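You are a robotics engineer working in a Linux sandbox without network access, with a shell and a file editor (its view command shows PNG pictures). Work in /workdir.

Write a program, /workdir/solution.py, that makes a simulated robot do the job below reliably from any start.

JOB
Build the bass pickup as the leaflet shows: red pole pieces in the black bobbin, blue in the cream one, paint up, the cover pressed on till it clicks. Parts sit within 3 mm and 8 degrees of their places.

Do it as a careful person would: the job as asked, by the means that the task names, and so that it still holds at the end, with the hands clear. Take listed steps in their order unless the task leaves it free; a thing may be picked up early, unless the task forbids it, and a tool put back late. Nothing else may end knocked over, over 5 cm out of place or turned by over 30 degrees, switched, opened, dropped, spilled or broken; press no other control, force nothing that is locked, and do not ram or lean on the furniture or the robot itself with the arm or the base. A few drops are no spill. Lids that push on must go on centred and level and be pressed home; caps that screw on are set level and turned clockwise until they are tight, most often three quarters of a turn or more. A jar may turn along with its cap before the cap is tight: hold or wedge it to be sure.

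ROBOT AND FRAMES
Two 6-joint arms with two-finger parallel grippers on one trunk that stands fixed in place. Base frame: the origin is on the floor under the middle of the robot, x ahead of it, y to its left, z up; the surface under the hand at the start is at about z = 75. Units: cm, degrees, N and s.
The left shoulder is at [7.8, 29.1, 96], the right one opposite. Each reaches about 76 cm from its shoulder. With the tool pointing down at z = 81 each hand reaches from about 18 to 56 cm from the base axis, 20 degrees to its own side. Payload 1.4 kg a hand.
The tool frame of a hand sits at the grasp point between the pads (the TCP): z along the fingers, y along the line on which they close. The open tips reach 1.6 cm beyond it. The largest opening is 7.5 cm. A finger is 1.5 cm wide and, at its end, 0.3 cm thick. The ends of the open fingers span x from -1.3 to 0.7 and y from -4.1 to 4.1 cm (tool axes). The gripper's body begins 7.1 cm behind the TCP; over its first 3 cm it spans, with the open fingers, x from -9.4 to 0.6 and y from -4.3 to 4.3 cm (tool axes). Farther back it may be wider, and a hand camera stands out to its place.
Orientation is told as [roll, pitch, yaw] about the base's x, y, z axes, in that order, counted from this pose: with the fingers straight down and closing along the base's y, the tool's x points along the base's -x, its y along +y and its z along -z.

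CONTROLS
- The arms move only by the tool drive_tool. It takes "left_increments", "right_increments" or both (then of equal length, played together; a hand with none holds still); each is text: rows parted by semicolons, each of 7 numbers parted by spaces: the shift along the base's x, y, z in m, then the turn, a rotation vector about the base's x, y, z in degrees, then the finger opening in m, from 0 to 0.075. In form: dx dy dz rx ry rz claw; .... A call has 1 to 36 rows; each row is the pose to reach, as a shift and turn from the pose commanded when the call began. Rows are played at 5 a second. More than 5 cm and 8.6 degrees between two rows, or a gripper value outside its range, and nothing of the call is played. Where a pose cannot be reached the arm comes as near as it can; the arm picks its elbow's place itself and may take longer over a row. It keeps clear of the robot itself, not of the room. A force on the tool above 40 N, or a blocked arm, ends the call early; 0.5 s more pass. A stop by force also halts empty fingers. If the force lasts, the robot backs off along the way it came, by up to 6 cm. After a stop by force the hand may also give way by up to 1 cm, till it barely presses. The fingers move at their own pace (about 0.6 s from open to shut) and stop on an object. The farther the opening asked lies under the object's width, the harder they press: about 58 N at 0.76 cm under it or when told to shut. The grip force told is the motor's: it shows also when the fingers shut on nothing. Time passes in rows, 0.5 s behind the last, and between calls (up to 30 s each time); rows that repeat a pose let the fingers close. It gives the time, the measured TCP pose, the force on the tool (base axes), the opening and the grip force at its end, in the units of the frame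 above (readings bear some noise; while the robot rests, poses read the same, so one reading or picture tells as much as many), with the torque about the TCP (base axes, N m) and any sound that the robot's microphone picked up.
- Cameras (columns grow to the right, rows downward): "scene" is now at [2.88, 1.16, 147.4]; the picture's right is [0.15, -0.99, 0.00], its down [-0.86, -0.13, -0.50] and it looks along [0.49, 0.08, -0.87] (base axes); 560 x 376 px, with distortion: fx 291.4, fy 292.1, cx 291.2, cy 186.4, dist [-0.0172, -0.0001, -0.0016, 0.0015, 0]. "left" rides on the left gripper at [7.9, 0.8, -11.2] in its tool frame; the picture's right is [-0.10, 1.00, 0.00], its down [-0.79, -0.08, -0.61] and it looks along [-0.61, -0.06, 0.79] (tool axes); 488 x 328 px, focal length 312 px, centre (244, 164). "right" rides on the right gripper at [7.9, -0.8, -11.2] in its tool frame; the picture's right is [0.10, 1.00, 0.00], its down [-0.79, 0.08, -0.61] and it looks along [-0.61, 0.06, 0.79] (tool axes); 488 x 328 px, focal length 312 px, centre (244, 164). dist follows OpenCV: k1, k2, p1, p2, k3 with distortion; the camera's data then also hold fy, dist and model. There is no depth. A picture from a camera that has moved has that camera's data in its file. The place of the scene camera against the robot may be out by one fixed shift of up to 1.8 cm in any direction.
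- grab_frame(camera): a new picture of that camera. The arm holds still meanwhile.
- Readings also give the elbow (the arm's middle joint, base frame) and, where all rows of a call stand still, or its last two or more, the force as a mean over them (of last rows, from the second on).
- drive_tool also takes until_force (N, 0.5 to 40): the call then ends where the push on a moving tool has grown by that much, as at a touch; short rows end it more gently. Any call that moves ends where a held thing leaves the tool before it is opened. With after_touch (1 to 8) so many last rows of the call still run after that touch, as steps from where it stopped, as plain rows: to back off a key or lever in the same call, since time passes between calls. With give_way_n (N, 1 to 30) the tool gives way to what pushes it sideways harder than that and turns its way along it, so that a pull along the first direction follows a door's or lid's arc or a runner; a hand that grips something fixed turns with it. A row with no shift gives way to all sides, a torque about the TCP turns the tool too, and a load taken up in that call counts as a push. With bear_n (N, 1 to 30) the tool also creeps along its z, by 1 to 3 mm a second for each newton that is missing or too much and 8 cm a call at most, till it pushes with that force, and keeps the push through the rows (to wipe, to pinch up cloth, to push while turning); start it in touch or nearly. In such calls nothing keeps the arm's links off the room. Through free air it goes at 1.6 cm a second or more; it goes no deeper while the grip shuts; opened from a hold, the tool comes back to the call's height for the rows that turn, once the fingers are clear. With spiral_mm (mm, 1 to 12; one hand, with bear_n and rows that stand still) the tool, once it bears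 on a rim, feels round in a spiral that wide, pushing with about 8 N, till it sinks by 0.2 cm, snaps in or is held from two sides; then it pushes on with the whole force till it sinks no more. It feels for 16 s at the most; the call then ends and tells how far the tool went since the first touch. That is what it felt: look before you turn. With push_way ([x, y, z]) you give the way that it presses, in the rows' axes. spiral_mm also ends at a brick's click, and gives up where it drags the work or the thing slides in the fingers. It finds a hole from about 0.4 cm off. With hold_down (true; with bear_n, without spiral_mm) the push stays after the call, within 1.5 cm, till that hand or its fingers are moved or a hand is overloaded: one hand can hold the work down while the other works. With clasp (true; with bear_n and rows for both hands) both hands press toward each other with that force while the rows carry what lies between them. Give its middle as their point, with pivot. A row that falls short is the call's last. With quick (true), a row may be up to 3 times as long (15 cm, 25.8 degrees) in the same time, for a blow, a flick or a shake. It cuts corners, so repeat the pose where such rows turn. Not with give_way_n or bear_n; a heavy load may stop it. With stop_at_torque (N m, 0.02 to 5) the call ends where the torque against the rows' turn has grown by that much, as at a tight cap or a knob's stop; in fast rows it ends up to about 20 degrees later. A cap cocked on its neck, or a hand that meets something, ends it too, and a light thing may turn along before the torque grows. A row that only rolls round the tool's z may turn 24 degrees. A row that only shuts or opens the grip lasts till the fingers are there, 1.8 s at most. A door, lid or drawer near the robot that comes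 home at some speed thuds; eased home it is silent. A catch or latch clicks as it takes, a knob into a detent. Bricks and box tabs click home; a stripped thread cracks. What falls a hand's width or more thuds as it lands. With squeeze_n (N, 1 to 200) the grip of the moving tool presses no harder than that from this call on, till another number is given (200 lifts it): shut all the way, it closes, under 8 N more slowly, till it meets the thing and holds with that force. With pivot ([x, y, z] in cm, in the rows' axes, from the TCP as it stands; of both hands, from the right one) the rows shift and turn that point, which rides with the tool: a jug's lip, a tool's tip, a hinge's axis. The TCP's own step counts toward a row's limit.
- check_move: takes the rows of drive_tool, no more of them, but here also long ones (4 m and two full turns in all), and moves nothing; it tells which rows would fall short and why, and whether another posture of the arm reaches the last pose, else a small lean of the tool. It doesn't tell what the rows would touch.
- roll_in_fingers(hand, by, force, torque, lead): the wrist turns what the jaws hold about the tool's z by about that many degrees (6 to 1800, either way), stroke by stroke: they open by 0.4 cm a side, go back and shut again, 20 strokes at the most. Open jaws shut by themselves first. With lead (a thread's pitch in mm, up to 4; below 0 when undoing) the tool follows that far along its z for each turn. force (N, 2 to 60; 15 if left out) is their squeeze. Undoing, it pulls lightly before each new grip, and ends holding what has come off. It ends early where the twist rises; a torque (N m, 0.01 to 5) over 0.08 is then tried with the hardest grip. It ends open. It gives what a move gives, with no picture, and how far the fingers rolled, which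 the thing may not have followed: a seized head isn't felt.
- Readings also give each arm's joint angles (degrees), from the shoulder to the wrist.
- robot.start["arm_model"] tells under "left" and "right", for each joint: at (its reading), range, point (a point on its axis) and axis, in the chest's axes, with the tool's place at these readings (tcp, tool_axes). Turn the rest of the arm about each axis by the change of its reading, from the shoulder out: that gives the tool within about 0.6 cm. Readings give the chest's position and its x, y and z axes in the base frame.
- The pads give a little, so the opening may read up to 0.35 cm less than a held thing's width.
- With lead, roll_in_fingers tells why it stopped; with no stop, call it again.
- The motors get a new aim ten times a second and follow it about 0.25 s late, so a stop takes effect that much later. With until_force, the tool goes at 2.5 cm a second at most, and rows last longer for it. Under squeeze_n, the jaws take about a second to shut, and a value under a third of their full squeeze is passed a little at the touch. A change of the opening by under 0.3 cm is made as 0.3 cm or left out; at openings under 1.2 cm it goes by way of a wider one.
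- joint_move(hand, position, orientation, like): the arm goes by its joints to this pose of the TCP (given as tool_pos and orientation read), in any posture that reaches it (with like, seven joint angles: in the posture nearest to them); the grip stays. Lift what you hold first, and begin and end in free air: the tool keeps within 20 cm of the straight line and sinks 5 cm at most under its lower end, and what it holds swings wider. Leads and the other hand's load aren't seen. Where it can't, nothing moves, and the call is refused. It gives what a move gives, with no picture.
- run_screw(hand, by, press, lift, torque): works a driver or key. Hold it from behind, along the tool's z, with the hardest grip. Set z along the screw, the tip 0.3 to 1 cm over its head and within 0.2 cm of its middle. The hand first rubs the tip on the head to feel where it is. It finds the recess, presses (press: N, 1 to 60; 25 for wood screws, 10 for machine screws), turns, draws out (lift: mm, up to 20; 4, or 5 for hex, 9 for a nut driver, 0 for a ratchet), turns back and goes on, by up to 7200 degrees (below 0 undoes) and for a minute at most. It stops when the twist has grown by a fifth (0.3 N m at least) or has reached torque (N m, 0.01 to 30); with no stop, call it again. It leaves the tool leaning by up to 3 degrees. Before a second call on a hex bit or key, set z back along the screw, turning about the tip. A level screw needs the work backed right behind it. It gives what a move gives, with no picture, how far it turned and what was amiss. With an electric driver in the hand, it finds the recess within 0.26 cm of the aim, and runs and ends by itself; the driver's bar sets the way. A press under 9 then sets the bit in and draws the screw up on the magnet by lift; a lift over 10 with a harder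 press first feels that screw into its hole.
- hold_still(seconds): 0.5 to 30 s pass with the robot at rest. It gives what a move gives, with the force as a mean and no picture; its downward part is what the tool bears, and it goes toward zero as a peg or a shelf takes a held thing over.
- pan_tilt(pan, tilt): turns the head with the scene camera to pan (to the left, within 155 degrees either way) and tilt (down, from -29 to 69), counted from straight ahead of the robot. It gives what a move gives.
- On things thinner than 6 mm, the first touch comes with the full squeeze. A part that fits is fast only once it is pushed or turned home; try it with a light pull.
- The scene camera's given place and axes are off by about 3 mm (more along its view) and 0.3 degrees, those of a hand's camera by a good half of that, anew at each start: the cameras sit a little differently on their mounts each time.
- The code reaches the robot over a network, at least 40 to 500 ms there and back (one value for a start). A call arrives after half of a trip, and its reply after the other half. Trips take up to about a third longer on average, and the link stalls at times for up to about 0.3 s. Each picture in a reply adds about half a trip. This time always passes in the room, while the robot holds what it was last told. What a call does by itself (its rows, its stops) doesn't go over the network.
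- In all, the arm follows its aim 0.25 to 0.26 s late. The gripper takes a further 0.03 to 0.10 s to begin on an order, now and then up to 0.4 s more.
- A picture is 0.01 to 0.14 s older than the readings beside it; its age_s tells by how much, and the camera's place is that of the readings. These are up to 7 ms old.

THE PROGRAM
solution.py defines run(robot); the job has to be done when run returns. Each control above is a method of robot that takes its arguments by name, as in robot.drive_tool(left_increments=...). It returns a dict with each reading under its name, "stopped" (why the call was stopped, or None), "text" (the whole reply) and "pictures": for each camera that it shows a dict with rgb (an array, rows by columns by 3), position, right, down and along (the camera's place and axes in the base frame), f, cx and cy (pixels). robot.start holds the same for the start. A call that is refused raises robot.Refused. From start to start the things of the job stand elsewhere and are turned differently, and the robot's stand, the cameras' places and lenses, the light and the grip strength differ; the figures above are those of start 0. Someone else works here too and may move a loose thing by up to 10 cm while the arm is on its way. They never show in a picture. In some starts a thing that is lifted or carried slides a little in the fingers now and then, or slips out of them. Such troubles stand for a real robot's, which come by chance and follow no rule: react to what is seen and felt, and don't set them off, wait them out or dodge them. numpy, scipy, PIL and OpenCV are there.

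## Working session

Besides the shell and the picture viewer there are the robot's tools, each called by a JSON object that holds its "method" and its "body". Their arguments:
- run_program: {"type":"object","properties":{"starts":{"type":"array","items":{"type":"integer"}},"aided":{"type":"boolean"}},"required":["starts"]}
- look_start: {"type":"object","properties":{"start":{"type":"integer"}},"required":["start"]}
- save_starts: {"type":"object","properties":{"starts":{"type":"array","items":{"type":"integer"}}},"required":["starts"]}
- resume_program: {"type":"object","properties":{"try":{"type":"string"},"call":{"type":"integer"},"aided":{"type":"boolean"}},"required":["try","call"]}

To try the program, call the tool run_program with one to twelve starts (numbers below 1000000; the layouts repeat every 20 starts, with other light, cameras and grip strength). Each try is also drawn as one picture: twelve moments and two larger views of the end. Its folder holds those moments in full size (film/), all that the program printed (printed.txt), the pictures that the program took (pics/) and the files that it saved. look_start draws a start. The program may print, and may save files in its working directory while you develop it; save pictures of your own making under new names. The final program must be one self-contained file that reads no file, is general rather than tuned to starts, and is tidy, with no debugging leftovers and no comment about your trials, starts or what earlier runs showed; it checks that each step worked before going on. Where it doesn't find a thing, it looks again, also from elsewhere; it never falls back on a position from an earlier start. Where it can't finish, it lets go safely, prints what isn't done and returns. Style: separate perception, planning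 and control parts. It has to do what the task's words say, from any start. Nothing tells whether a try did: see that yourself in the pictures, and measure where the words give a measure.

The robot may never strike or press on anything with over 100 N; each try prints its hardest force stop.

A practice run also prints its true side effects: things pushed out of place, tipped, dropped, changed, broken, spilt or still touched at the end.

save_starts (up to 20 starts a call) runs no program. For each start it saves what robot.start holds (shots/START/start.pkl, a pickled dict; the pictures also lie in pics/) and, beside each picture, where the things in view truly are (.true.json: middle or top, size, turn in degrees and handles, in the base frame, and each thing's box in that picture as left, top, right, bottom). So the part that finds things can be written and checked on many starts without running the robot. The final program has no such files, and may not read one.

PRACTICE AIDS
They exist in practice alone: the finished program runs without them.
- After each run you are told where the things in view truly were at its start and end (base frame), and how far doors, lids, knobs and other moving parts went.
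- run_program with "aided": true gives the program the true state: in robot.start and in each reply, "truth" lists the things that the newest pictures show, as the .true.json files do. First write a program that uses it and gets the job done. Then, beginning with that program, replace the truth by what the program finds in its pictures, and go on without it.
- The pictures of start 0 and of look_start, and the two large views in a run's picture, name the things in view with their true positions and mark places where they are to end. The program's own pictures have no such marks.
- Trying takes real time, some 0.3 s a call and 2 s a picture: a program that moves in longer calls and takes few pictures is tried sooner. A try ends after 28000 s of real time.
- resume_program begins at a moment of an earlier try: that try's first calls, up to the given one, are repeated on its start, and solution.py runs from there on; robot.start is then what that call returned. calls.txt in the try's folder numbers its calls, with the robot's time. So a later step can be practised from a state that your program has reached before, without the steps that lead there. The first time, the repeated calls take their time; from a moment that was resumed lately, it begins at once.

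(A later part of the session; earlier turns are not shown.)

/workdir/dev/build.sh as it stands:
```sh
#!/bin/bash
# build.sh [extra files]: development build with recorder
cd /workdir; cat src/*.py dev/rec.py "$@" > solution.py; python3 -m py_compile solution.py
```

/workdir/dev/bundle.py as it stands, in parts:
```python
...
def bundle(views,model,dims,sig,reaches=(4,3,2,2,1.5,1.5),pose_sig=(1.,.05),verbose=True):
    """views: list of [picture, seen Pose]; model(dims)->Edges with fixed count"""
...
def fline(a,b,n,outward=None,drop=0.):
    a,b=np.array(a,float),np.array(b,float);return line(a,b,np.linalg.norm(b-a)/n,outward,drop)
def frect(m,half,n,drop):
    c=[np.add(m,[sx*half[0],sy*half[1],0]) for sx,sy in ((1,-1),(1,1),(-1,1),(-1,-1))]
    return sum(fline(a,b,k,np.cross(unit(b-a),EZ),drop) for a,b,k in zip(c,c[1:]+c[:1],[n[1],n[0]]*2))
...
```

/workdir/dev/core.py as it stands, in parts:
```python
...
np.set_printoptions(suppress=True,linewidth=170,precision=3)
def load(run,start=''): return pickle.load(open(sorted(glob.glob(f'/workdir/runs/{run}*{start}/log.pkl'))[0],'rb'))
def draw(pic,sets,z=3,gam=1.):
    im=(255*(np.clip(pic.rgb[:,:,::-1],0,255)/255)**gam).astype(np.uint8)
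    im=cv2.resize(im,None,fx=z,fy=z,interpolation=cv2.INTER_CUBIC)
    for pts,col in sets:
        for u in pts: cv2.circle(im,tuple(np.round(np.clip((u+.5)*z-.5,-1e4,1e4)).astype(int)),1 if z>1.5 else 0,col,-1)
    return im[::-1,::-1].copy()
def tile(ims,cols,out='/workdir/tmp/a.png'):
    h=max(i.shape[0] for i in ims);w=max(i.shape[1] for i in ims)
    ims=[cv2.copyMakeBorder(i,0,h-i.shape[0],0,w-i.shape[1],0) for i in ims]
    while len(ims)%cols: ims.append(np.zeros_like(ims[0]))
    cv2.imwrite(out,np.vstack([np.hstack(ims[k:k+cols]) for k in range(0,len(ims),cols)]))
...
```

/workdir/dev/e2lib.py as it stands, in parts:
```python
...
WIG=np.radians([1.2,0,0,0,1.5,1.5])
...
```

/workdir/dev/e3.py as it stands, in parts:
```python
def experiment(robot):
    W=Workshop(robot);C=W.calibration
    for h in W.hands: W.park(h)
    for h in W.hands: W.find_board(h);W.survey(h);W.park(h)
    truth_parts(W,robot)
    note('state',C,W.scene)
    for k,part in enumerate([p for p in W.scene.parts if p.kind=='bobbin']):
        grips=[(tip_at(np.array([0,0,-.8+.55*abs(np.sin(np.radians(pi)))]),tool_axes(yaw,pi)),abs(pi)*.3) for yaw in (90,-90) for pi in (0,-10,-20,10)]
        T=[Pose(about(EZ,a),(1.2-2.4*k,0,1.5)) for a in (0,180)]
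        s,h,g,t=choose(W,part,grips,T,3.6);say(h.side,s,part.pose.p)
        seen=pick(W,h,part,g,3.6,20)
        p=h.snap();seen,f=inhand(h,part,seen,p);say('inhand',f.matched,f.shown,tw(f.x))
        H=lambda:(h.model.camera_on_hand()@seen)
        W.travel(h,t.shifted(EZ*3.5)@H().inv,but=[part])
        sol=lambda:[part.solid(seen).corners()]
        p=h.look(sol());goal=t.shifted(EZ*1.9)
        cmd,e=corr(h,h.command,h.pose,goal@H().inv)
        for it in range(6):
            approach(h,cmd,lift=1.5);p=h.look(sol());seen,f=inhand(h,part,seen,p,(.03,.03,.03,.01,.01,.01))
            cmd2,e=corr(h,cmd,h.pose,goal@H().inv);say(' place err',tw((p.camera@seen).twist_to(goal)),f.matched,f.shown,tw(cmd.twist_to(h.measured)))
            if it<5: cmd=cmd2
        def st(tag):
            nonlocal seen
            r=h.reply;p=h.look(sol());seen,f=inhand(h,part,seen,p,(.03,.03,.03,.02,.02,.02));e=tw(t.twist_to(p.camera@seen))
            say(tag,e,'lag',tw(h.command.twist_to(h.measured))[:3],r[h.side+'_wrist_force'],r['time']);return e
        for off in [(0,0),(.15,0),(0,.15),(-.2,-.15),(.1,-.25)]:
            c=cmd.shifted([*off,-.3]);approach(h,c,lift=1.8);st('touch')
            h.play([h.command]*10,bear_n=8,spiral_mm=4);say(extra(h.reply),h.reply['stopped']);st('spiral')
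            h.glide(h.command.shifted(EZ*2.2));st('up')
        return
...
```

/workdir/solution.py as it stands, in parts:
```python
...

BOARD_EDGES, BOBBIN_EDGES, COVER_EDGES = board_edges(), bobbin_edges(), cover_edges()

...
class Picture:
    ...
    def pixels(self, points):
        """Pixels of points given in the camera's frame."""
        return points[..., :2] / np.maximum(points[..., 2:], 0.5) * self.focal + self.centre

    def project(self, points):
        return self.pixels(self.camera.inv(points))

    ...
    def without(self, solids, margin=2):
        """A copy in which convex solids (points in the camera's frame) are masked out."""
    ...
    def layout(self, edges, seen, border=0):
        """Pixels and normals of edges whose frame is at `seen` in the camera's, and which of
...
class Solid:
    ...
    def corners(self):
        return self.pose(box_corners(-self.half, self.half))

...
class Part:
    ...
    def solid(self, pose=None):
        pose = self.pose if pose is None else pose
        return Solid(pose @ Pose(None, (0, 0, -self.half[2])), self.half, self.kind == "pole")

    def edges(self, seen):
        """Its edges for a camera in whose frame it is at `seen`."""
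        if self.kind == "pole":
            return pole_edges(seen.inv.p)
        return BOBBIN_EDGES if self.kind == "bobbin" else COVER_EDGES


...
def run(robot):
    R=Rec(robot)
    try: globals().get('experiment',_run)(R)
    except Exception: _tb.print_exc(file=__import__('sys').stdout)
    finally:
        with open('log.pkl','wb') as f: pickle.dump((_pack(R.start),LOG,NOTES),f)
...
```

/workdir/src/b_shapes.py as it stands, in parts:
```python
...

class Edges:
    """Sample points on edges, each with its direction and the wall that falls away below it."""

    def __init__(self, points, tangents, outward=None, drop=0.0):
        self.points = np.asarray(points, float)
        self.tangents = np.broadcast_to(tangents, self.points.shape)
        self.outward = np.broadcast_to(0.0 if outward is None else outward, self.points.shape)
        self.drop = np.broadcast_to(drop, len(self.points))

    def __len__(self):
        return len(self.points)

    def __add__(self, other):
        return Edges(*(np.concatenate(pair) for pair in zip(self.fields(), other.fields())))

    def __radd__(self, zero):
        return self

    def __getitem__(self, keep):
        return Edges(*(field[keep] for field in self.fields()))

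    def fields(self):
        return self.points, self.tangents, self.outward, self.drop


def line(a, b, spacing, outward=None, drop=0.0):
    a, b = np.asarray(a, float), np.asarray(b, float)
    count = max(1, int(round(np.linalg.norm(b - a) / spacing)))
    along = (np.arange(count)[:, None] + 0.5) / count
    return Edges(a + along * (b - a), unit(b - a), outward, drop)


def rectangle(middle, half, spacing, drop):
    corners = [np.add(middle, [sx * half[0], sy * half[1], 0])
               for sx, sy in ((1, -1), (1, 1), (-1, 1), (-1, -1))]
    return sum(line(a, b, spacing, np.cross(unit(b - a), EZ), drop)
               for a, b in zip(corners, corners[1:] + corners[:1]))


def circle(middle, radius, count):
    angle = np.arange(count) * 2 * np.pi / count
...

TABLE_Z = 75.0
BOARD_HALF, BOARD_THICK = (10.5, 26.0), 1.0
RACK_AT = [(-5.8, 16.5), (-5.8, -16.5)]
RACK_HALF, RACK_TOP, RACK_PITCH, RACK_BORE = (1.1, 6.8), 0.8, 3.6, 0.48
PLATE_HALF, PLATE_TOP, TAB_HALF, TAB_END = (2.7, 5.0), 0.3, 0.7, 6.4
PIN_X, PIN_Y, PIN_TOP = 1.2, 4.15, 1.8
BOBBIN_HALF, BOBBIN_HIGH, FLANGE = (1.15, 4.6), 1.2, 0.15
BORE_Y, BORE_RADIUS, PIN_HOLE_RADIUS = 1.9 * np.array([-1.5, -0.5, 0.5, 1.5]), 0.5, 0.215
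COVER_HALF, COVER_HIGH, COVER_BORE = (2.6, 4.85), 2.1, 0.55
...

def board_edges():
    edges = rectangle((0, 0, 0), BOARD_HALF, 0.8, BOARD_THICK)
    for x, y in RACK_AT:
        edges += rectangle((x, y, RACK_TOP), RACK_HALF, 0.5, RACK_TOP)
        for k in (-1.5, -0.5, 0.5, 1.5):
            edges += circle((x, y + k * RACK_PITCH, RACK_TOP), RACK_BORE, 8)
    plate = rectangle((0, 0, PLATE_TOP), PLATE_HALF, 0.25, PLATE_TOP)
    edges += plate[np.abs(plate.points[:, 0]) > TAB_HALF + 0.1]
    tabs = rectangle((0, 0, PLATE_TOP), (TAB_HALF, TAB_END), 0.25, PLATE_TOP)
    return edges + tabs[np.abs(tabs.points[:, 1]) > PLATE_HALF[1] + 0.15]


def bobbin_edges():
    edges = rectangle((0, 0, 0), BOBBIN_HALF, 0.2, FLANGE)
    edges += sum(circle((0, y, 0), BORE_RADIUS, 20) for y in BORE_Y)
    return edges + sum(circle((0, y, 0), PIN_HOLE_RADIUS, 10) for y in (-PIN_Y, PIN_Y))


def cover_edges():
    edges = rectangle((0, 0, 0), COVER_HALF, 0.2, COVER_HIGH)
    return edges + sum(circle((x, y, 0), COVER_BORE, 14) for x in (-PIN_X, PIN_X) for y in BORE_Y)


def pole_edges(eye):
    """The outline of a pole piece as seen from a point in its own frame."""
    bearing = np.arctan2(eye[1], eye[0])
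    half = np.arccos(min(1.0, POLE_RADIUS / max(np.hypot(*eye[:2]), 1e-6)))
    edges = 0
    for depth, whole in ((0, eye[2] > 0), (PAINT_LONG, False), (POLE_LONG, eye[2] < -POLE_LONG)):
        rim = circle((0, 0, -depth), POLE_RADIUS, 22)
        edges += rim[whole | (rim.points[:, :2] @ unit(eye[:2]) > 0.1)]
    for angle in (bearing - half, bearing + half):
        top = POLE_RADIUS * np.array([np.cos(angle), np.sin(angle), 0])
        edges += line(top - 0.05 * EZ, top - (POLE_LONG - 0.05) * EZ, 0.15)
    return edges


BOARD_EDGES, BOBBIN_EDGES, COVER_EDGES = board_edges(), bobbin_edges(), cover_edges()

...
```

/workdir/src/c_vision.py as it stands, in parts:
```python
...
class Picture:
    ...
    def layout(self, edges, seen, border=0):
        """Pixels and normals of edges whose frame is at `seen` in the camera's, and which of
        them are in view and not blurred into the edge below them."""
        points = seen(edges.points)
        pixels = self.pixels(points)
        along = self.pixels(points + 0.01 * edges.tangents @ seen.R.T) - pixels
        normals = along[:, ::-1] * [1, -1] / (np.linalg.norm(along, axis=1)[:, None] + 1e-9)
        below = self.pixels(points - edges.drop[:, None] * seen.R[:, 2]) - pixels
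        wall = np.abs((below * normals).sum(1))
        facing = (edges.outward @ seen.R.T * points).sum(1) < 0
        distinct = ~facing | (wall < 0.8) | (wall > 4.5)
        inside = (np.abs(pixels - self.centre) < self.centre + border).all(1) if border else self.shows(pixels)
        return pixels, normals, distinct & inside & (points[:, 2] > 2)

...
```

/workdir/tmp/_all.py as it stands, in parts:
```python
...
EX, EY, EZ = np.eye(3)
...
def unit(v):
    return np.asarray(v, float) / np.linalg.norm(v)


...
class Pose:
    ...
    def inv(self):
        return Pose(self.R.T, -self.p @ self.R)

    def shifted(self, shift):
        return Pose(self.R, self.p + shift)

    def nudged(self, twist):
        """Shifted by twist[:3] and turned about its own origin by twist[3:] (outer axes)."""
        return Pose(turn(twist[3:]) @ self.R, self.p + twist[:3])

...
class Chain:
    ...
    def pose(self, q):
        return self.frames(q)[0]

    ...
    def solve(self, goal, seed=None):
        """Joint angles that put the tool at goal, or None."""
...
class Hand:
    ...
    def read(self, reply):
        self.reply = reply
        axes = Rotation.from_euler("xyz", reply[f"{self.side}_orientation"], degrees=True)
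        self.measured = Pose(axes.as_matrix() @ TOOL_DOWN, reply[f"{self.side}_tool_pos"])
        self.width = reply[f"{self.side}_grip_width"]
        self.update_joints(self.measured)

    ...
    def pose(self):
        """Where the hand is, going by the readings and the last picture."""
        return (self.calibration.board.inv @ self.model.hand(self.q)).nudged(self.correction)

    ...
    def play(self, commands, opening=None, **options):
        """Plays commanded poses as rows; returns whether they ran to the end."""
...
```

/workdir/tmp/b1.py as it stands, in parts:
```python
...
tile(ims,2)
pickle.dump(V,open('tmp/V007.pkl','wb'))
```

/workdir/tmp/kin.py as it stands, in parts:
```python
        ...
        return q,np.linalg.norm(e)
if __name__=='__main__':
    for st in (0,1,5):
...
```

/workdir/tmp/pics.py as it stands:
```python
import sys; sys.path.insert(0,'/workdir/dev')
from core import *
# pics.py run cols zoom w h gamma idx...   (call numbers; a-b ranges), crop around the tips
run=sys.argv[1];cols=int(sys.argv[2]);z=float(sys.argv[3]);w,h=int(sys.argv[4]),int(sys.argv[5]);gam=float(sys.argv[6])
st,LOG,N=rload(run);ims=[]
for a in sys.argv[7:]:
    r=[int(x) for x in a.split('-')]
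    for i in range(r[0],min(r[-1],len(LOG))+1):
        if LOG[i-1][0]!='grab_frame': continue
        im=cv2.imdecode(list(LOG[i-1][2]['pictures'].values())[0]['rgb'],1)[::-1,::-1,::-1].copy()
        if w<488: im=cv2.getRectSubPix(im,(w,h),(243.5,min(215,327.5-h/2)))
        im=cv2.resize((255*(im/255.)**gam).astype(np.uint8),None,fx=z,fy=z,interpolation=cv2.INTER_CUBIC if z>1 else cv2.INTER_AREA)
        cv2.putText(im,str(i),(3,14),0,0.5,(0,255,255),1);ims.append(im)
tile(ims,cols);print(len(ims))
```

{"method": "resume_program", "body": {"try": "010_start10", "call": 68, "aided": true}}

```text
start 10: the program ran to its end; ended at 241 s after 30 calls; force stops 0; side effects: bp black is still touched; picture: runs/011_start10/film.png
truly, at the start (base frame, cm): wound bobbin middle [50.4, 19.5, 76.6], turned -90.0 degrees; pole piece middle [36.3, 17.5, 77.0], turned 175.0 degrees; pole piece middle [49.3, 28.8, 77.0], turned -75.0 degrees; pole piece middle [47.4, 18.2, 77.0], turned -148.0 degrees; pole piece middle [51.5, 6.5, 77.0], turned 56.0 degrees; wound bobbin middle [43.5, 26.9, 76.6], turned -115.0 degrees; pole piece middle [32.5, -20.6, 76.1], turned 45.0 degrees; pole piece middle [50.6, 2.9, 77.0], turned 107.0 degrees; pole piece middle [39.5, -28.4, 76.1], turned -104.0 degrees; pole piece middle [48.2, -22.9, 77.0], turned 30.0 degrees; pickup cover middle [48.2, -13.5, 77.0], turned -90.0 degrees; pickup baseplate middle [44.2, 3.0, 76.9], turned -90.0 degrees; pickup work board middle [44.2, 3.0, 75.9], turned -90.0 degrees; paper roll middle [62.5, 20.5, 77.8], turned 180.0 degrees; pickup leaflet middle [65.0, -14.5, 88.1], turned -89.0 degrees; staple strip middle [63.0, 29.0, 75.5], turned -90.0 degrees
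truly, at the end (base frame, cm): wound bobbin middle [45.4, -0.7, 78.6], turned -91.0 degrees; pole piece middle [36.3, 17.5, 77.0], turned 175.0 degrees; pole piece middle [49.3, 28.8, 77.0], turned -75.0 degrees; pole piece middle [47.4, 18.2, 77.0], turned -148.0 degrees; wound bobbin middle [43.5, 26.9, 76.6], turned -115.0 degrees; pole piece middle [32.5, -20.6, 76.1], turned 45.0 degrees; pole piece middle [50.6, 2.9, 77.0], turned 107.0 degrees; pole piece middle [39.5, -28.4, 76.1], turned -104.0 degrees; pole piece middle [48.2, -22.9, 77.0], turned 30.0 degrees; pickup cover middle [48.2, -13.5, 77.0], turned -90.0 degrees; pickup baseplate middle [44.2, 2.9, 76.9], turned -90.0 degrees; pickup work board middle [44.2, 3.0, 75.9], turned -90.0 degrees; pickup leaflet middle [65.0, -14.5, 88.1], turned -89.0 degrees; staple strip middle [63.0, 29.0, 75.5], turned -90.0 degrees; paper ream middle [55.8, 4.1, 42.2], turned -91.0 degrees; adding machine three key middle [80.6, -22.9, 78.7], slid to -0.0 (shut 0.0, open 0.3)
truly, parts that move: adding machine three key slides from 0 (shut) to 3 (open) mm: -0 at the start, -0 to -0 on the way, -0 at the end; adding machine plus key slides from 0 (shut) to 3 (open) mm: -0 at the start, -0 to -0 on the way, -0 at the end
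[68]  place err [ 0.46 -0.49  0.52  0.13  0.04  0.08] 128 159 [-0.54  0.89  2.82  0.28 -0.35  0.44]
[70] touch [-0.53  0.17 15.87 -0.09 -0.11 -0.02] lag [-0.54  0.79  2.82] [-1.3, 0.0, 1.8] 125.7
[71] ['the left tool went since the first touch: [0.03, 0.01, -0.1]'] None
[72] spiral [-0.42 -1.3  14.43 -1.54 -0.16 -0.13] lag [-2.34 -1.81 -0.08] [-5.9, 5.3, 8.3] 143.9
[74] up [ 0.19 -6.49 21.29 -3.04  0.37 -0.24] lag [ -0.74  -7.11 -12.28] [2.6, -1.2, -3.2] 146.1
[76] touch [-1.84 -8.76 14.45 -1.51  0.4   0.21] lag [-3.04 -6.81 -0.28] [5.7, -5.3, 11.0] 149.6
[77] ['the left tool went since the first touch: [0.02, 0.01, -0.11]'] None
[78] spiral [-1.74 -9.53 13.77 -1.99 -0.38 -0.02] lag [-4.74 -9.31 -1.18] [-7.7, 7.3, 9.8] 167.2
[80] up [ -2.63 -14.69  22.87  -3.3    0.6   -0.16] lag [ -5.04 -15.01 -11.68] [-3.2, 2.9, -3.1] 169.5
[82] touch [ -8.57 -12.8   12.77  -4.21   0.84  -0.09] lag [ -8.74 -13.01  -2.28] [-1.6, 0.2, 7.9] 173.1
[83] ['the left tool went since the first touch: [0.07, 0.08, -0.59]'] None
[84] spiral [ -8.22 -12.95   6.63  -6.41   0.65  -0.64] lag [ -9.44 -15.31  -8.88] [0.7, 0.1, 9.7] 190.7
[86] up [ -4.88 -21.3   14.06 -11.97   0.34  -0.25] lag [ -6.14 -24.41 -19.78] [0.2, -0.9, -4.3] 193.1
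[88] touch [ -8.92 -26.28   9.32 -15.15   0.04  -0.05] lag [ -7.04 -24.21  -6.58] [4.4, -4.5, 14.3] 196.5
[89] ['the left tool went since the first touch: [0.06, 0.0, -0.07]'] None
[90] spiral [ -8.53 -28.14   9.08 -15.5    0.5    0.07] lag [ -7.74 -27.81  -7.08] [3.5, -2.9, 9.4] 214.2
[92] up [ -2.31 -43.22  21.21 -19.93  -0.58  -0.28] lag [ -0.64 -43.71 -13.28] [-4.9, 5.7, 1.2] 216.6
[94] touch [ -3.52 -39.7    1.15 -17.59   0.38   1.63] lag [ -4.14 -38.31 -13.38] [-0.2, 0.1, 2.7] 220.2
[95] ['the left tool went since the first touch: [0.05, -0.01, -0.04]'] None
[96] spiral [ -3.14 -39.8    0.06 -18.1    0.4    1.6 ] lag [ -5.14 -38.61 -15.68] [-7.5, 7.8, 9.5] 238.4
[98] up [ -0.58 -42.15  14.38 -19.43   0.35   1.89] lag [ -2.84 -41.41 -21.78] [-10.5, 10.3, -1.0] 240.6
```

```bash
cd /workdir; python3 - <<'E'
s=open('dev/e3.py').read()
a=s.index("        for off in")
s=s[:a]+'''        c=cmd.shifted([0,0,-.55]);rng=np.random.default_rng(0)
        for it in range(14):
            up=c.shifted(EZ*1.6);q=h.chain.solve(up,h.q)
            rows=[h.command.shifted(EZ*1.0),h.command.shifted(EZ*2.0)]+[h.chain.pose(q+WIG)]*2+[up]*2+[c.shifted(EZ*z) for z in (1.1,.7,.4,.2,0,0)]
            h.play(rows);e=st('touch')
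            h.play([c.shifted(-EZ*z) for z in (.2,.4,.4)]);e2=st('   push')
            aim=np.zeros(2) if it<6 else rng.normal(0,.8,2)
            t_=np.r_[(aim-e[:2])/10,0,-np.radians(e[3:])]*.8
            c=c.nudged(t_)
        return
RESUME=('010_start10',68)
'''
open('dev/e3.py','w').write(s)
E
dev/build.sh dev/e2lib.py dev/e3.py
```

```text
(no output)
```

{"method": "resume_program", "body": {"try": "010_start10", "call": 68}}

```text
start 10: the program ran to its end; ended at 207 s after 56 calls; force stops 0; side effects: bp black is still touched; picture: runs/012_start10/film.png
truly, at the start (base frame, cm): wound bobbin middle [50.4, 19.5, 76.6], turned -90.0 degrees; pole piece middle [36.3, 17.5, 77.0], turned 175.0 degrees; pole piece middle [49.3, 28.8, 77.0], turned -75.0 degrees; pole piece middle [47.4, 18.2, 77.0], turned -148.0 degrees; pole piece middle [51.5, 6.5, 77.0], turned 56.0 degrees; wound bobbin middle [43.5, 26.9, 76.6], turned -115.0 degrees; pole piece middle [32.5, -20.6, 76.1], turned 45.0 degrees; pole piece middle [50.6, 2.9, 77.0], turned 107.0 degrees; pole piece middle [39.5, -28.4, 76.1], turned -104.0 degrees; pole piece middle [48.2, -22.9, 77.0], turned 30.0 degrees; pickup cover middle [48.2, -13.5, 77.0], turned -90.0 degrees; pickup baseplate middle [44.2, 3.0, 76.9], turned -90.0 degrees; pickup work board middle [44.2, 3.0, 75.9], turned -90.0 degrees; paper roll middle [62.5, 20.5, 77.8], turned 180.0 degrees; pickup leaflet middle [65.0, -14.5, 88.1], turned -89.0 degrees; staple strip middle [63.0, 29.0, 75.5], turned -90.0 degrees
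truly, at the end (base frame, cm): wound bobbin middle [45.4, 2.9, 77.9], turned -90.0 degrees; pole piece middle [36.3, 17.5, 77.0], turned 175.0 degrees; pole piece middle [49.3, 28.8, 77.0], turned -75.0 degrees; pole piece middle [47.4, 18.2, 77.0], turned -148.0 degrees; pole piece middle [51.5, 6.5, 77.0], turned 56.0 degrees; wound bobbin middle [43.5, 26.9, 76.6], turned -115.0 degrees; pole piece middle [32.5, -20.6, 76.1], turned 45.0 degrees; pole piece middle [50.6, 2.9, 77.0], turned 107.0 degrees; pole piece middle [39.5, -28.4, 76.1], turned -104.0 degrees; pole piece middle [48.2, -22.9, 77.0], turned 30.0 degrees; pickup cover middle [48.2, -13.5, 77.0], turned -90.0 degrees; pickup baseplate middle [44.2, 3.0, 76.9], turned -90.0 degrees; pickup work board middle [44.2, 3.0, 75.9], turned -90.0 degrees; pickup leaflet middle [65.0, -14.5, 88.1], turned -89.0 degrees; staple strip middle [63.0, 29.0, 75.5], turned -90.0 degrees; paper ream middle [55.8, 4.1, 42.2], turned -91.0 degrees
 0.02 -0.01] lag [-0.7   1.39  4.42] [1.6, -3.2, 5.6] 132.2
[76]    push [ 0.15 -0.42 15.06 -1.09  0.02 -0.05] lag [-0.7   1.59  7.62] [4.5, -4.9, 11.6] 134.3
[78] touch [ 0.36 -0.25 15.33 -0.71  0.17 -0.06] lag [-0.36  1.11  4.72] [0.4, -0.8, 3.9] 138.3
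[80]    push [ 0.28 -0.29 14.99 -1.12  0.02 -0.1 ] lag [-0.46  1.41  7.72] [4.6, -5.4, 11.9] 140.4
[82] touch [-0.11  0.35 15.22 -0.67  0.23 -0.05] lag [-0.87  1.41  4.82] [-2.8, 1.1, 5.1] 144.3
[84]    push [-0.13  0.53 14.81 -1.2  -0.07 -0.07] lag [-0.67  1.61  7.62] [5.1, -5.7, 11.0] 146.3
[86] touch [ 0.27  0.2  14.94 -1.03 -0.28 -0.08] lag [-0.36  1.59  4.22] [-1.0, -1.4, 5.6] 150.2
[88]    push [ 0.24  0.13 14.97 -1.13 -0.48 -0.07] lag [-0.66  1.39  7.32] [5.6, -6.3, 9.7] 152.2
[90] touch [-0.19  0.07 15.39 -0.51 -0.54 -0.11] lag [-0.65  1.56  4.42] [-0.8, 0.4, 4.9] 156.2
[92]    push [-0.17  0.25 14.99 -1.07 -0.58 -0.13] lag [-0.45  2.16  7.32] [5.9, -6.9, 10.5] 158.2
[94] touch [ 0.55 -0.27 14.95 -1.07  0.12  0.31] lag [0.1  0.91 4.12] [1.9, -2.0, 4.9] 162.1
[96]    push [ 0.54 -0.65 14.87 -1.15  0.08  0.32] lag [-0.1   1.01  6.92] [-0.5, 0.3, 8.8] 164.2
[98] touch [-0.26 -0.51 15.36 -0.76 -0.11 -0.18] lag [-0.34  0.78  4.02] [2.3, -2.6, 6.0] 168.0
[100]    push [-0.26 -0.4  14.76 -1.18  0.05 -0.17] lag [-0.54  0.98  7.02] [5.1, -5.6, 10.5] 170.1
[102] touch [ 0.48  1.32 15.1  -1.01 -0.06  0.13] lag [-0.55  1.11  3.92] [-9.0, 6.5, 2.6] 174.0
[104]    push [ 0.46  0.86 15.   -1.12 -0.06  0.13] lag [-0.45  0.81  7.12] [-0.2, -0.9, 8.4] 176.2
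[106] touch [-0.38  2.   15.05 -0.73 -0.02 -0.11] lag [-0.33  0.33  3.92] [6.6, -9.0, 6.8] 180.1
[108]    push [-0.31  2.11 14.95 -0.79  0.12 -0.13] lag [-0.93  0.43  7.02] [-9.2, 5.7, 6.6] 182.1
[110] touch [-0.02  2.21 15.27 -0.75  0.39  0.12] lag [-1.37  0.83  3.92] [-1.2, 0.1, 4.8] 186.0
[112]    push [-0.27 -0.34 15.07 -1.06  0.23 -0.04] lag [-1.17  1.03  6.72] [-9.9, 6.9, 7.6] 188.2
[114] touch [ 0.79 -0.04 14.04 -0.22  0.03 -0.07] lag [-0.23  1.11  2.82] [-0.4, -0.5, 1.6] 192.0
[116]    push [ 0.28 -0.   10.63 -0.28 -0.1  -0.  ] lag [-0.43  1.01  3.22] [-2.3, 0.5, 2.8] 194.1
[118] touch [-1.74  1.35 15.42 -0.41 -0.07  0.06] lag [-1.6   2.05  3.52] [-10.3, 7.8, 2.3] 198.0
[120]    push [-1.81  1.35 15.26 -0.51 -0.5   0.14] lag [-1.3   2.45  7.02] [6.5, -7.1, 8.5] 200.0
[122] touch [ 0.03 -0.57 13.41 -0.43 -0.71  0.1 ] lag [0.09 1.57 2.12] [-2.9, 2.8, 1.4] 203.9
[124]    push [ 0.24 -0.74 10.15 -0.57 -0.7   0.24] lag [0.29 1.07 3.02] [-1.8, -0.1, 2.3] 206.0
```

```bash
cd /workdir; python3 tmp/pics.py 012 5 2.4 150 250 .55 80 88 96 116 124
```

```text
5
```

View /workdir/tmp/a.png

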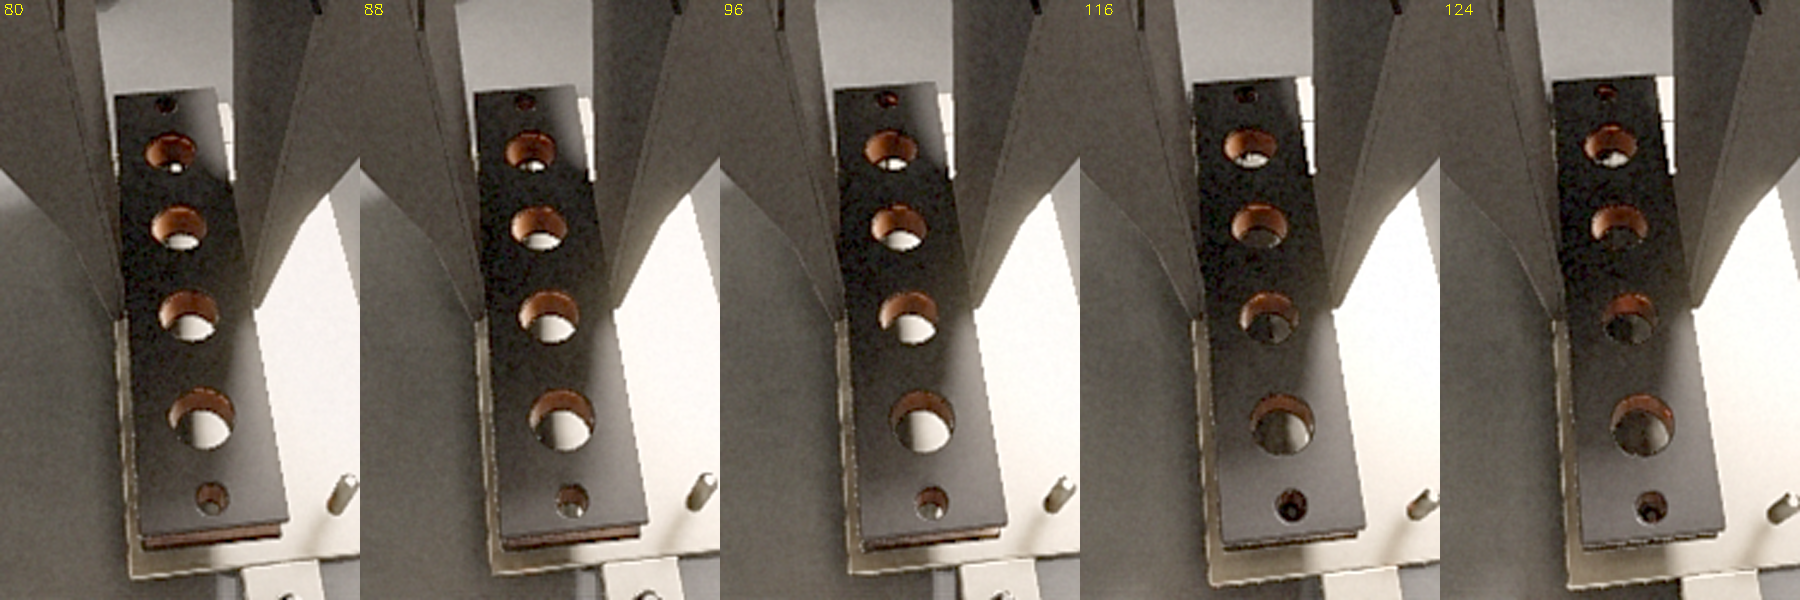

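```bash
cd /workdir; cat > dev/replay.py <<'E'
# offline replay of a run's own solution.py (or current build) with hooks
import sys,glob,pickle,re,numpy as np,cv2
sys.path.insert(0,'/workdir/dev')
from core import draw,tile
def replay(run,stop=None,hook=None,code=None,quiet=False):
    d=sorted(glob.glob(f'/workdir/runs/{run}*'))[0];run=d.split('/')[-1]
    n=len(pickle.load(open(d+'/log.pkl','rb'))[1]);stop=stop or n
    src=open(code or d+'/solution.py').read();G={'__name__':'sol'}
    open('/workdir/tmp/_replay.py','w').write(src);exec(compile(src,'/workdir/tmp/_replay.py','exec'),G);G['RESUME']=(run,stop)
    class End(BaseException): pass
    class Dummy:
        start=None
        class Refused(Exception): pass
        def __getattr__(s,n):
            def g(**k): raise End()
            return g
    if hook: hook(G)
    R=G['Rec'](Dummy())
    if not quiet: G['QUIET'][0]=0
    try: G.get('experiment',G['_run'])(R)
    except End: pass
    return G
E
cat > tmp/r1.py <<'E'
import sys; sys.path.insert(0,'dev')
from replay import *
ims=[]
def hook(G):
    old=G['inhand']
    def ih(h,part,seen,p,*a):
        s,f=old(h,part,seen,p,*a)
        if len(G['LOG']) in (80,88,96,116):
            u,n,ok=p.layout(part.edges(s),s);u2,n2,ok2=p.without([part.solid(s).corners()]).layout(G['BOARD_EDGES'],p.camera.inv)
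            pins=np.vstack([p.project(G['circle']((x,y,z),.16,10).points) for x in (1.2,-1.2) for y in (4.15,-4.15) for z in (1.8,.3)])
            bot=np.vstack([p.pixels(s(G['circle']((0,y,-1.2),.21,10).points)) for y in (4.15,-4.15)])
            im=draw(p,[(u[ok],(0,255,0)),(u2[ok2],(255,0,255)),(pins,(0,0,255)),(bot,(255,255,0))],z=3.6,gam=.55);ims.append(im[290:,660:1130])
        return s,f
    G['inhand']=ih
replay('012',hook=hook,quiet=True);tile(ims,4)
E
python3 tmp/r1.py >/dev/null
```

```text
(no output)
```

View /workdir/tmp/a.png

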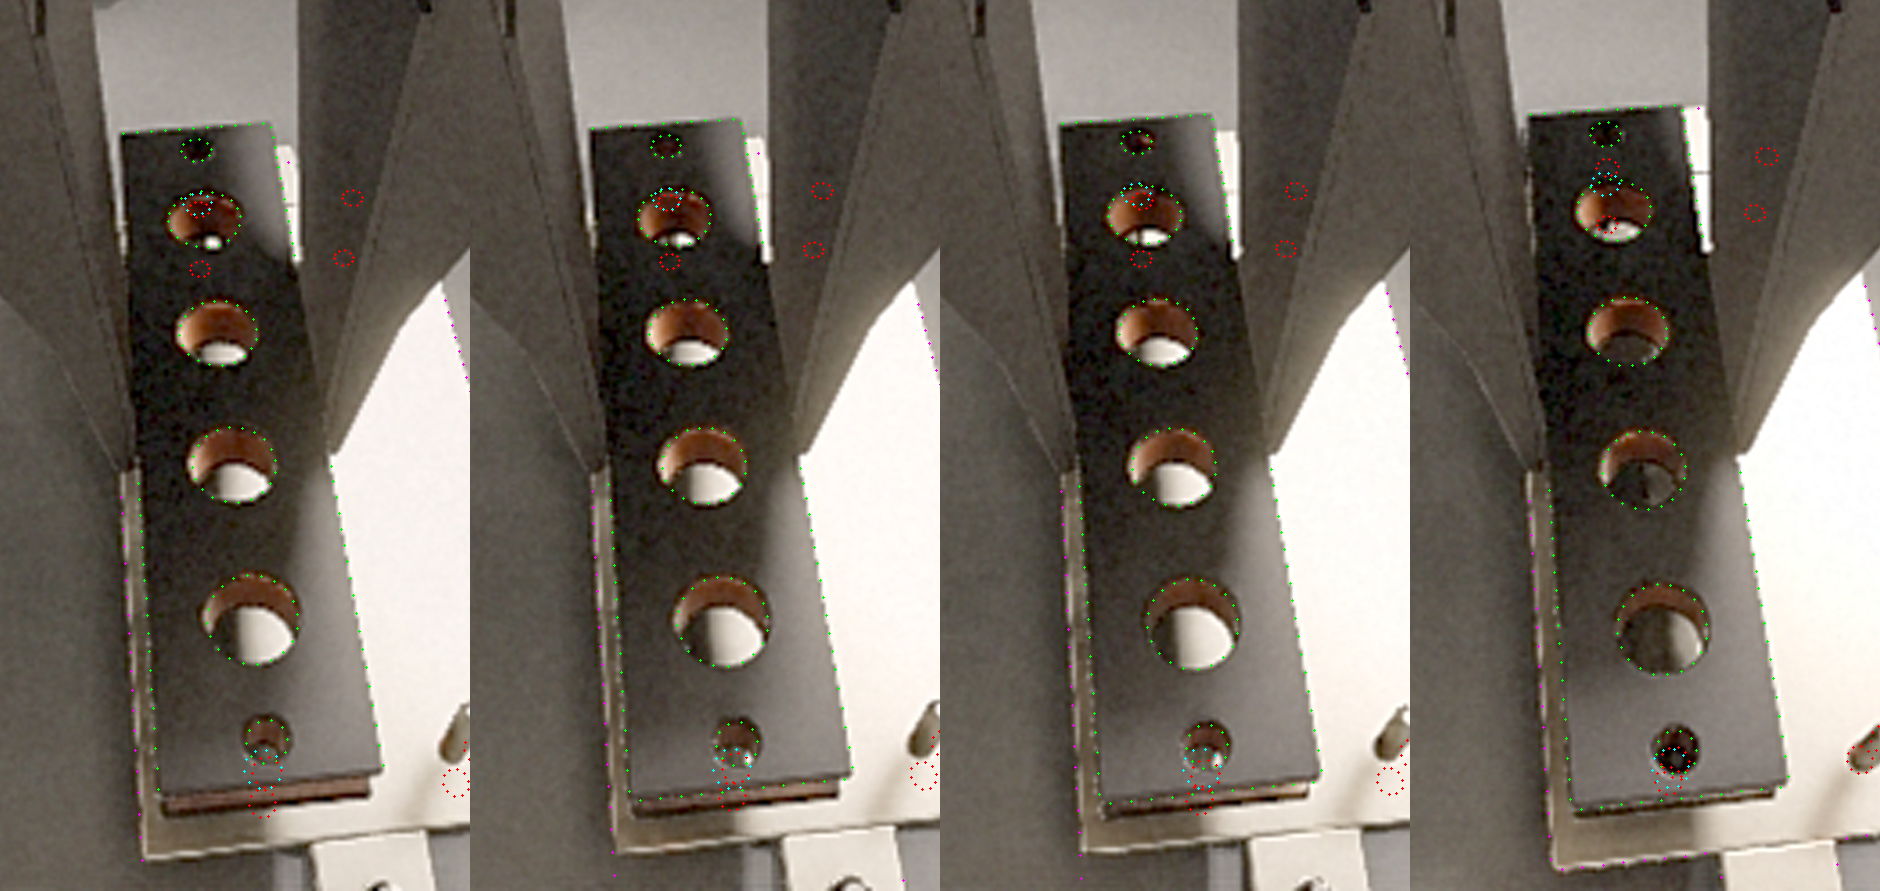

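```bash
cd /workdir; python3 - <<'E'
s=open('src/b_shapes.py').read()
a=s.index('class Edges:');b=s.index('TABLE_Z =')
s=s[:a]+'''class Edges:
    """Sample points on edges, each with its direction. An edge of a wall also has the wall's
    outward direction and `drop`, the wall's height: positive at its top, negative at its foot."""

    def __init__(self, points, tangents, outward=0.0, drop=0.0):
        self.points = np.asarray(points, float)
        self.tangents = np.broadcast_to(tangents, self.points.shape)
        self.outward = np.broadcast_to(outward, self.points.shape)
        self.drop = np.broadcast_to(drop, len(self.points))

    def __len__(self):
        return len(self.points)

    def __add__(self, other):
        return Edges(*(np.concatenate(pair) for pair in zip(self.fields(), other.fields())))

    def __radd__(self, zero):
        return self

    def __getitem__(self, keep):
        return Edges(*(field[keep] for field in self.fields()))

    def fields(self):
        return self.points, self.tangents, self.outward, self.drop


def line(a, b, spacing, outward=0.0, drop=0.0):
    a, b = np.asarray(a, float), np.asarray(b, float)
    count = max(1, int(round(np.linalg.norm(b - a) / spacing)))
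    along = (np.arange(count)[:, None] + 0.5) / count
    return Edges(a + along * (b - a), unit(b - a), outward, drop)


def rectangle(middle, half, spacing, drop):
    corners = [np.add(middle, [sx * half[0], sy * half[1], 0])
               for sx, sy in ((1, -1), (1, 1), (-1, 1), (-1, -1))]
    return sum(line(a, b, spacing, np.cross(unit(b - a), EZ), drop)
               for a, b in zip(corners, corners[1:] + corners[:1]))


def slab(top, half, spacing, height):
    """The upper and lower edges of a block."""
    return rectangle(top, half, spacing, height) + rectangle(top - height * EZ, half, spacing, -height)


def circle(middle, radius, count):
    angle = np.arange(count) * 2 * np.pi / count
    radial = np.c_[np.cos(angle), np.sin(angle), np.zeros(count)]
    return Edges(np.add(middle, radius * radial), np.cross(EZ, radial))


'''+s[b:]
a=s.index('def board_edges');b=s.index('def pole_edges')
s=s[:a]+'''def board_edges():
    edges = slab((0, 0, 0), BOARD_HALF, 0.8, BOARD_THICK)
    for x, y in RACK_AT:
        edges += slab((x, y, RACK_TOP), RACK_HALF, 0.5, RACK_TOP)
        for k in (-1.5, -0.5, 0.5, 1.5):
            edges += circle((x, y + k * RACK_PITCH, RACK_TOP), RACK_BORE, 8)
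    return edges


def plate_edges():
    plate = slab((0, 0, PLATE_TOP), PLATE_HALF, 0.2, PLATE_THICK)
    tabs = slab((0, 0, PLATE_TOP), (TAB_HALF, TAB_END), 0.2, PLATE_THICK)
    return (plate[np.abs(plate.points[:, 0]) > TAB_HALF + 0.1]
            + tabs[np.abs(tabs.points[:, 1]) > PLATE_HALF[1] + 0.15])


def bobbin_edges():
    edges = slab((0, 0, 0), BOBBIN_HALF, 0.2, FLANGE)
    edges += rectangle((0, 0, -BOBBIN_HIGH), BOBBIN_HALF, 0.3, -BOBBIN_HIGH)
    edges += sum(circle((0, y, 0), BORE_RADIUS, 20) for y in BORE_Y)
    return edges + sum(circle((0, y, 0), PIN_HOLE_RADIUS, 10) for y in (-PIN_Y, PIN_Y))


def cover_edges():
    edges = slab((0, 0, 0), COVER_HALF, 0.25, COVER_HIGH)
    return edges + sum(circle((x, y, 0), COVER_BORE, 14) for x in (-PIN_X, PIN_X) for y in BORE_Y)


'''+s[b:]
s=s.replace("BOARD_EDGES, BOBBIN_EDGES, COVER_EDGES = board_edges(), bobbin_edges(), cover_edges()","PLATE_EDGES, BOBBIN_EDGES, COVER_EDGES = plate_edges(), bobbin_edges(), cover_edges()\nBOARD_EDGES = board_edges() + PLATE_EDGES")
s=s.replace("PLATE_HALF, PLATE_TOP, TAB_HALF, TAB_END = (2.7, 5.0), 0.3, 0.7, 6.4","PLATE_HALF, PLATE_TOP, PLATE_THICK, TAB_HALF, TAB_END = (2.7, 5.0), 0.3, 0.3, 0.7, 6.4")
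open('src/b_shapes.py','w').write(s)
s=open('src/c_vision.py').read()
s=s.replace("distinct = ~facing | (wall < 0.8) | (wall > 4.5)","distinct = np.where(edges.drop < 0, facing, ~facing | (wall > 2.2))")
s=s.replace("them are in view and not blurred into the edge below them.","them are in view and not blurred into the foot of their wall.")
open('src/c_vision.py','w').write(s)
E
cat > tmp/b4.py <<'E'
import sys; sys.path.insert(0,'dev')
from bundle import *
V=pickle.load(open('tmp/V007.pkl','rb'))
def fslab(m,half,n,h): return frect(m,half,n,h)+frect(np.subtract(m,h*EZ),half,n,-h)
def model(d):
    E=fslab((d['bx'],0,0),(10.5,26),(26,64),d['bt'])
    for s in (1,-1):
        m=(d['rx'],s*16.5,d['rz'])
        E+=fslab(m,(1.1,6.8),(5,26),d['rt'])
        for k in (-1.5,-.5,.5,1.5): E+=circle(np.add(m,(0,k*3.6,0)),.48,10)
    W,L,TW,TL=d['pw'],d['pl'],d['tw'],d['tl']
    for z,dr in ((d['pz'],d['pt']),(d['pz']-d['pt'],-d['pt'])):
      for s in (1,-1):
        E+=fline((s*W,-L,z),(s*W,L,z),30,(s,0,0),dr)
        for t in (1,-1):
            E+=fline((t*(TW+.1),s*L,z),(t*W,s*L,z),6,(0,s,0),dr)+fline((t*TW,s*(L+.1),z),(t*TW,s*TL,z),5,(t,0,0),dr)
        E+=fline((-TW,s*TL,z),(TW,s*TL,z),5,(0,s,0),dr)
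    return E
dims=dict(bx=0,bt=1,rx=-5.8,rz=.8,rt=.8,pz=.3,pt=.3,pw=2.7,pl=5,tw=.7,tl=6.4)
d=bundle(V,model,dims,{},reaches=(3,3,2,2,2,1.5,1.5))
ims=[]
for k in (4,8,11,13,18,22):
    p,s=V[k];u,n,ok=p.layout(model(d),s);im=draw(p,[(u[ok],(0,255,0))],z=4);c=((np.array([488,328])-p.pixels(s((0,4*np.sign(s.inv.p[1]),0))))*4)
    ims.append(cv2.getRectSubPix(im,(560,400),tuple(c)))
tile(ims,3)
E
python3 tmp/b4.py
```

```text
7030 7707 bx=0.062(0.012) bt=1.140(0.056) rx=-5.790(0.010) rz=0.848(0.015) rt=0.768(0.014) pz=0.336(0.020) pt=0.067(0.017) pw=2.692(0.005) pl=4.979(0.007) tw=0.692(0.006) tl=6.382(0.010)
```

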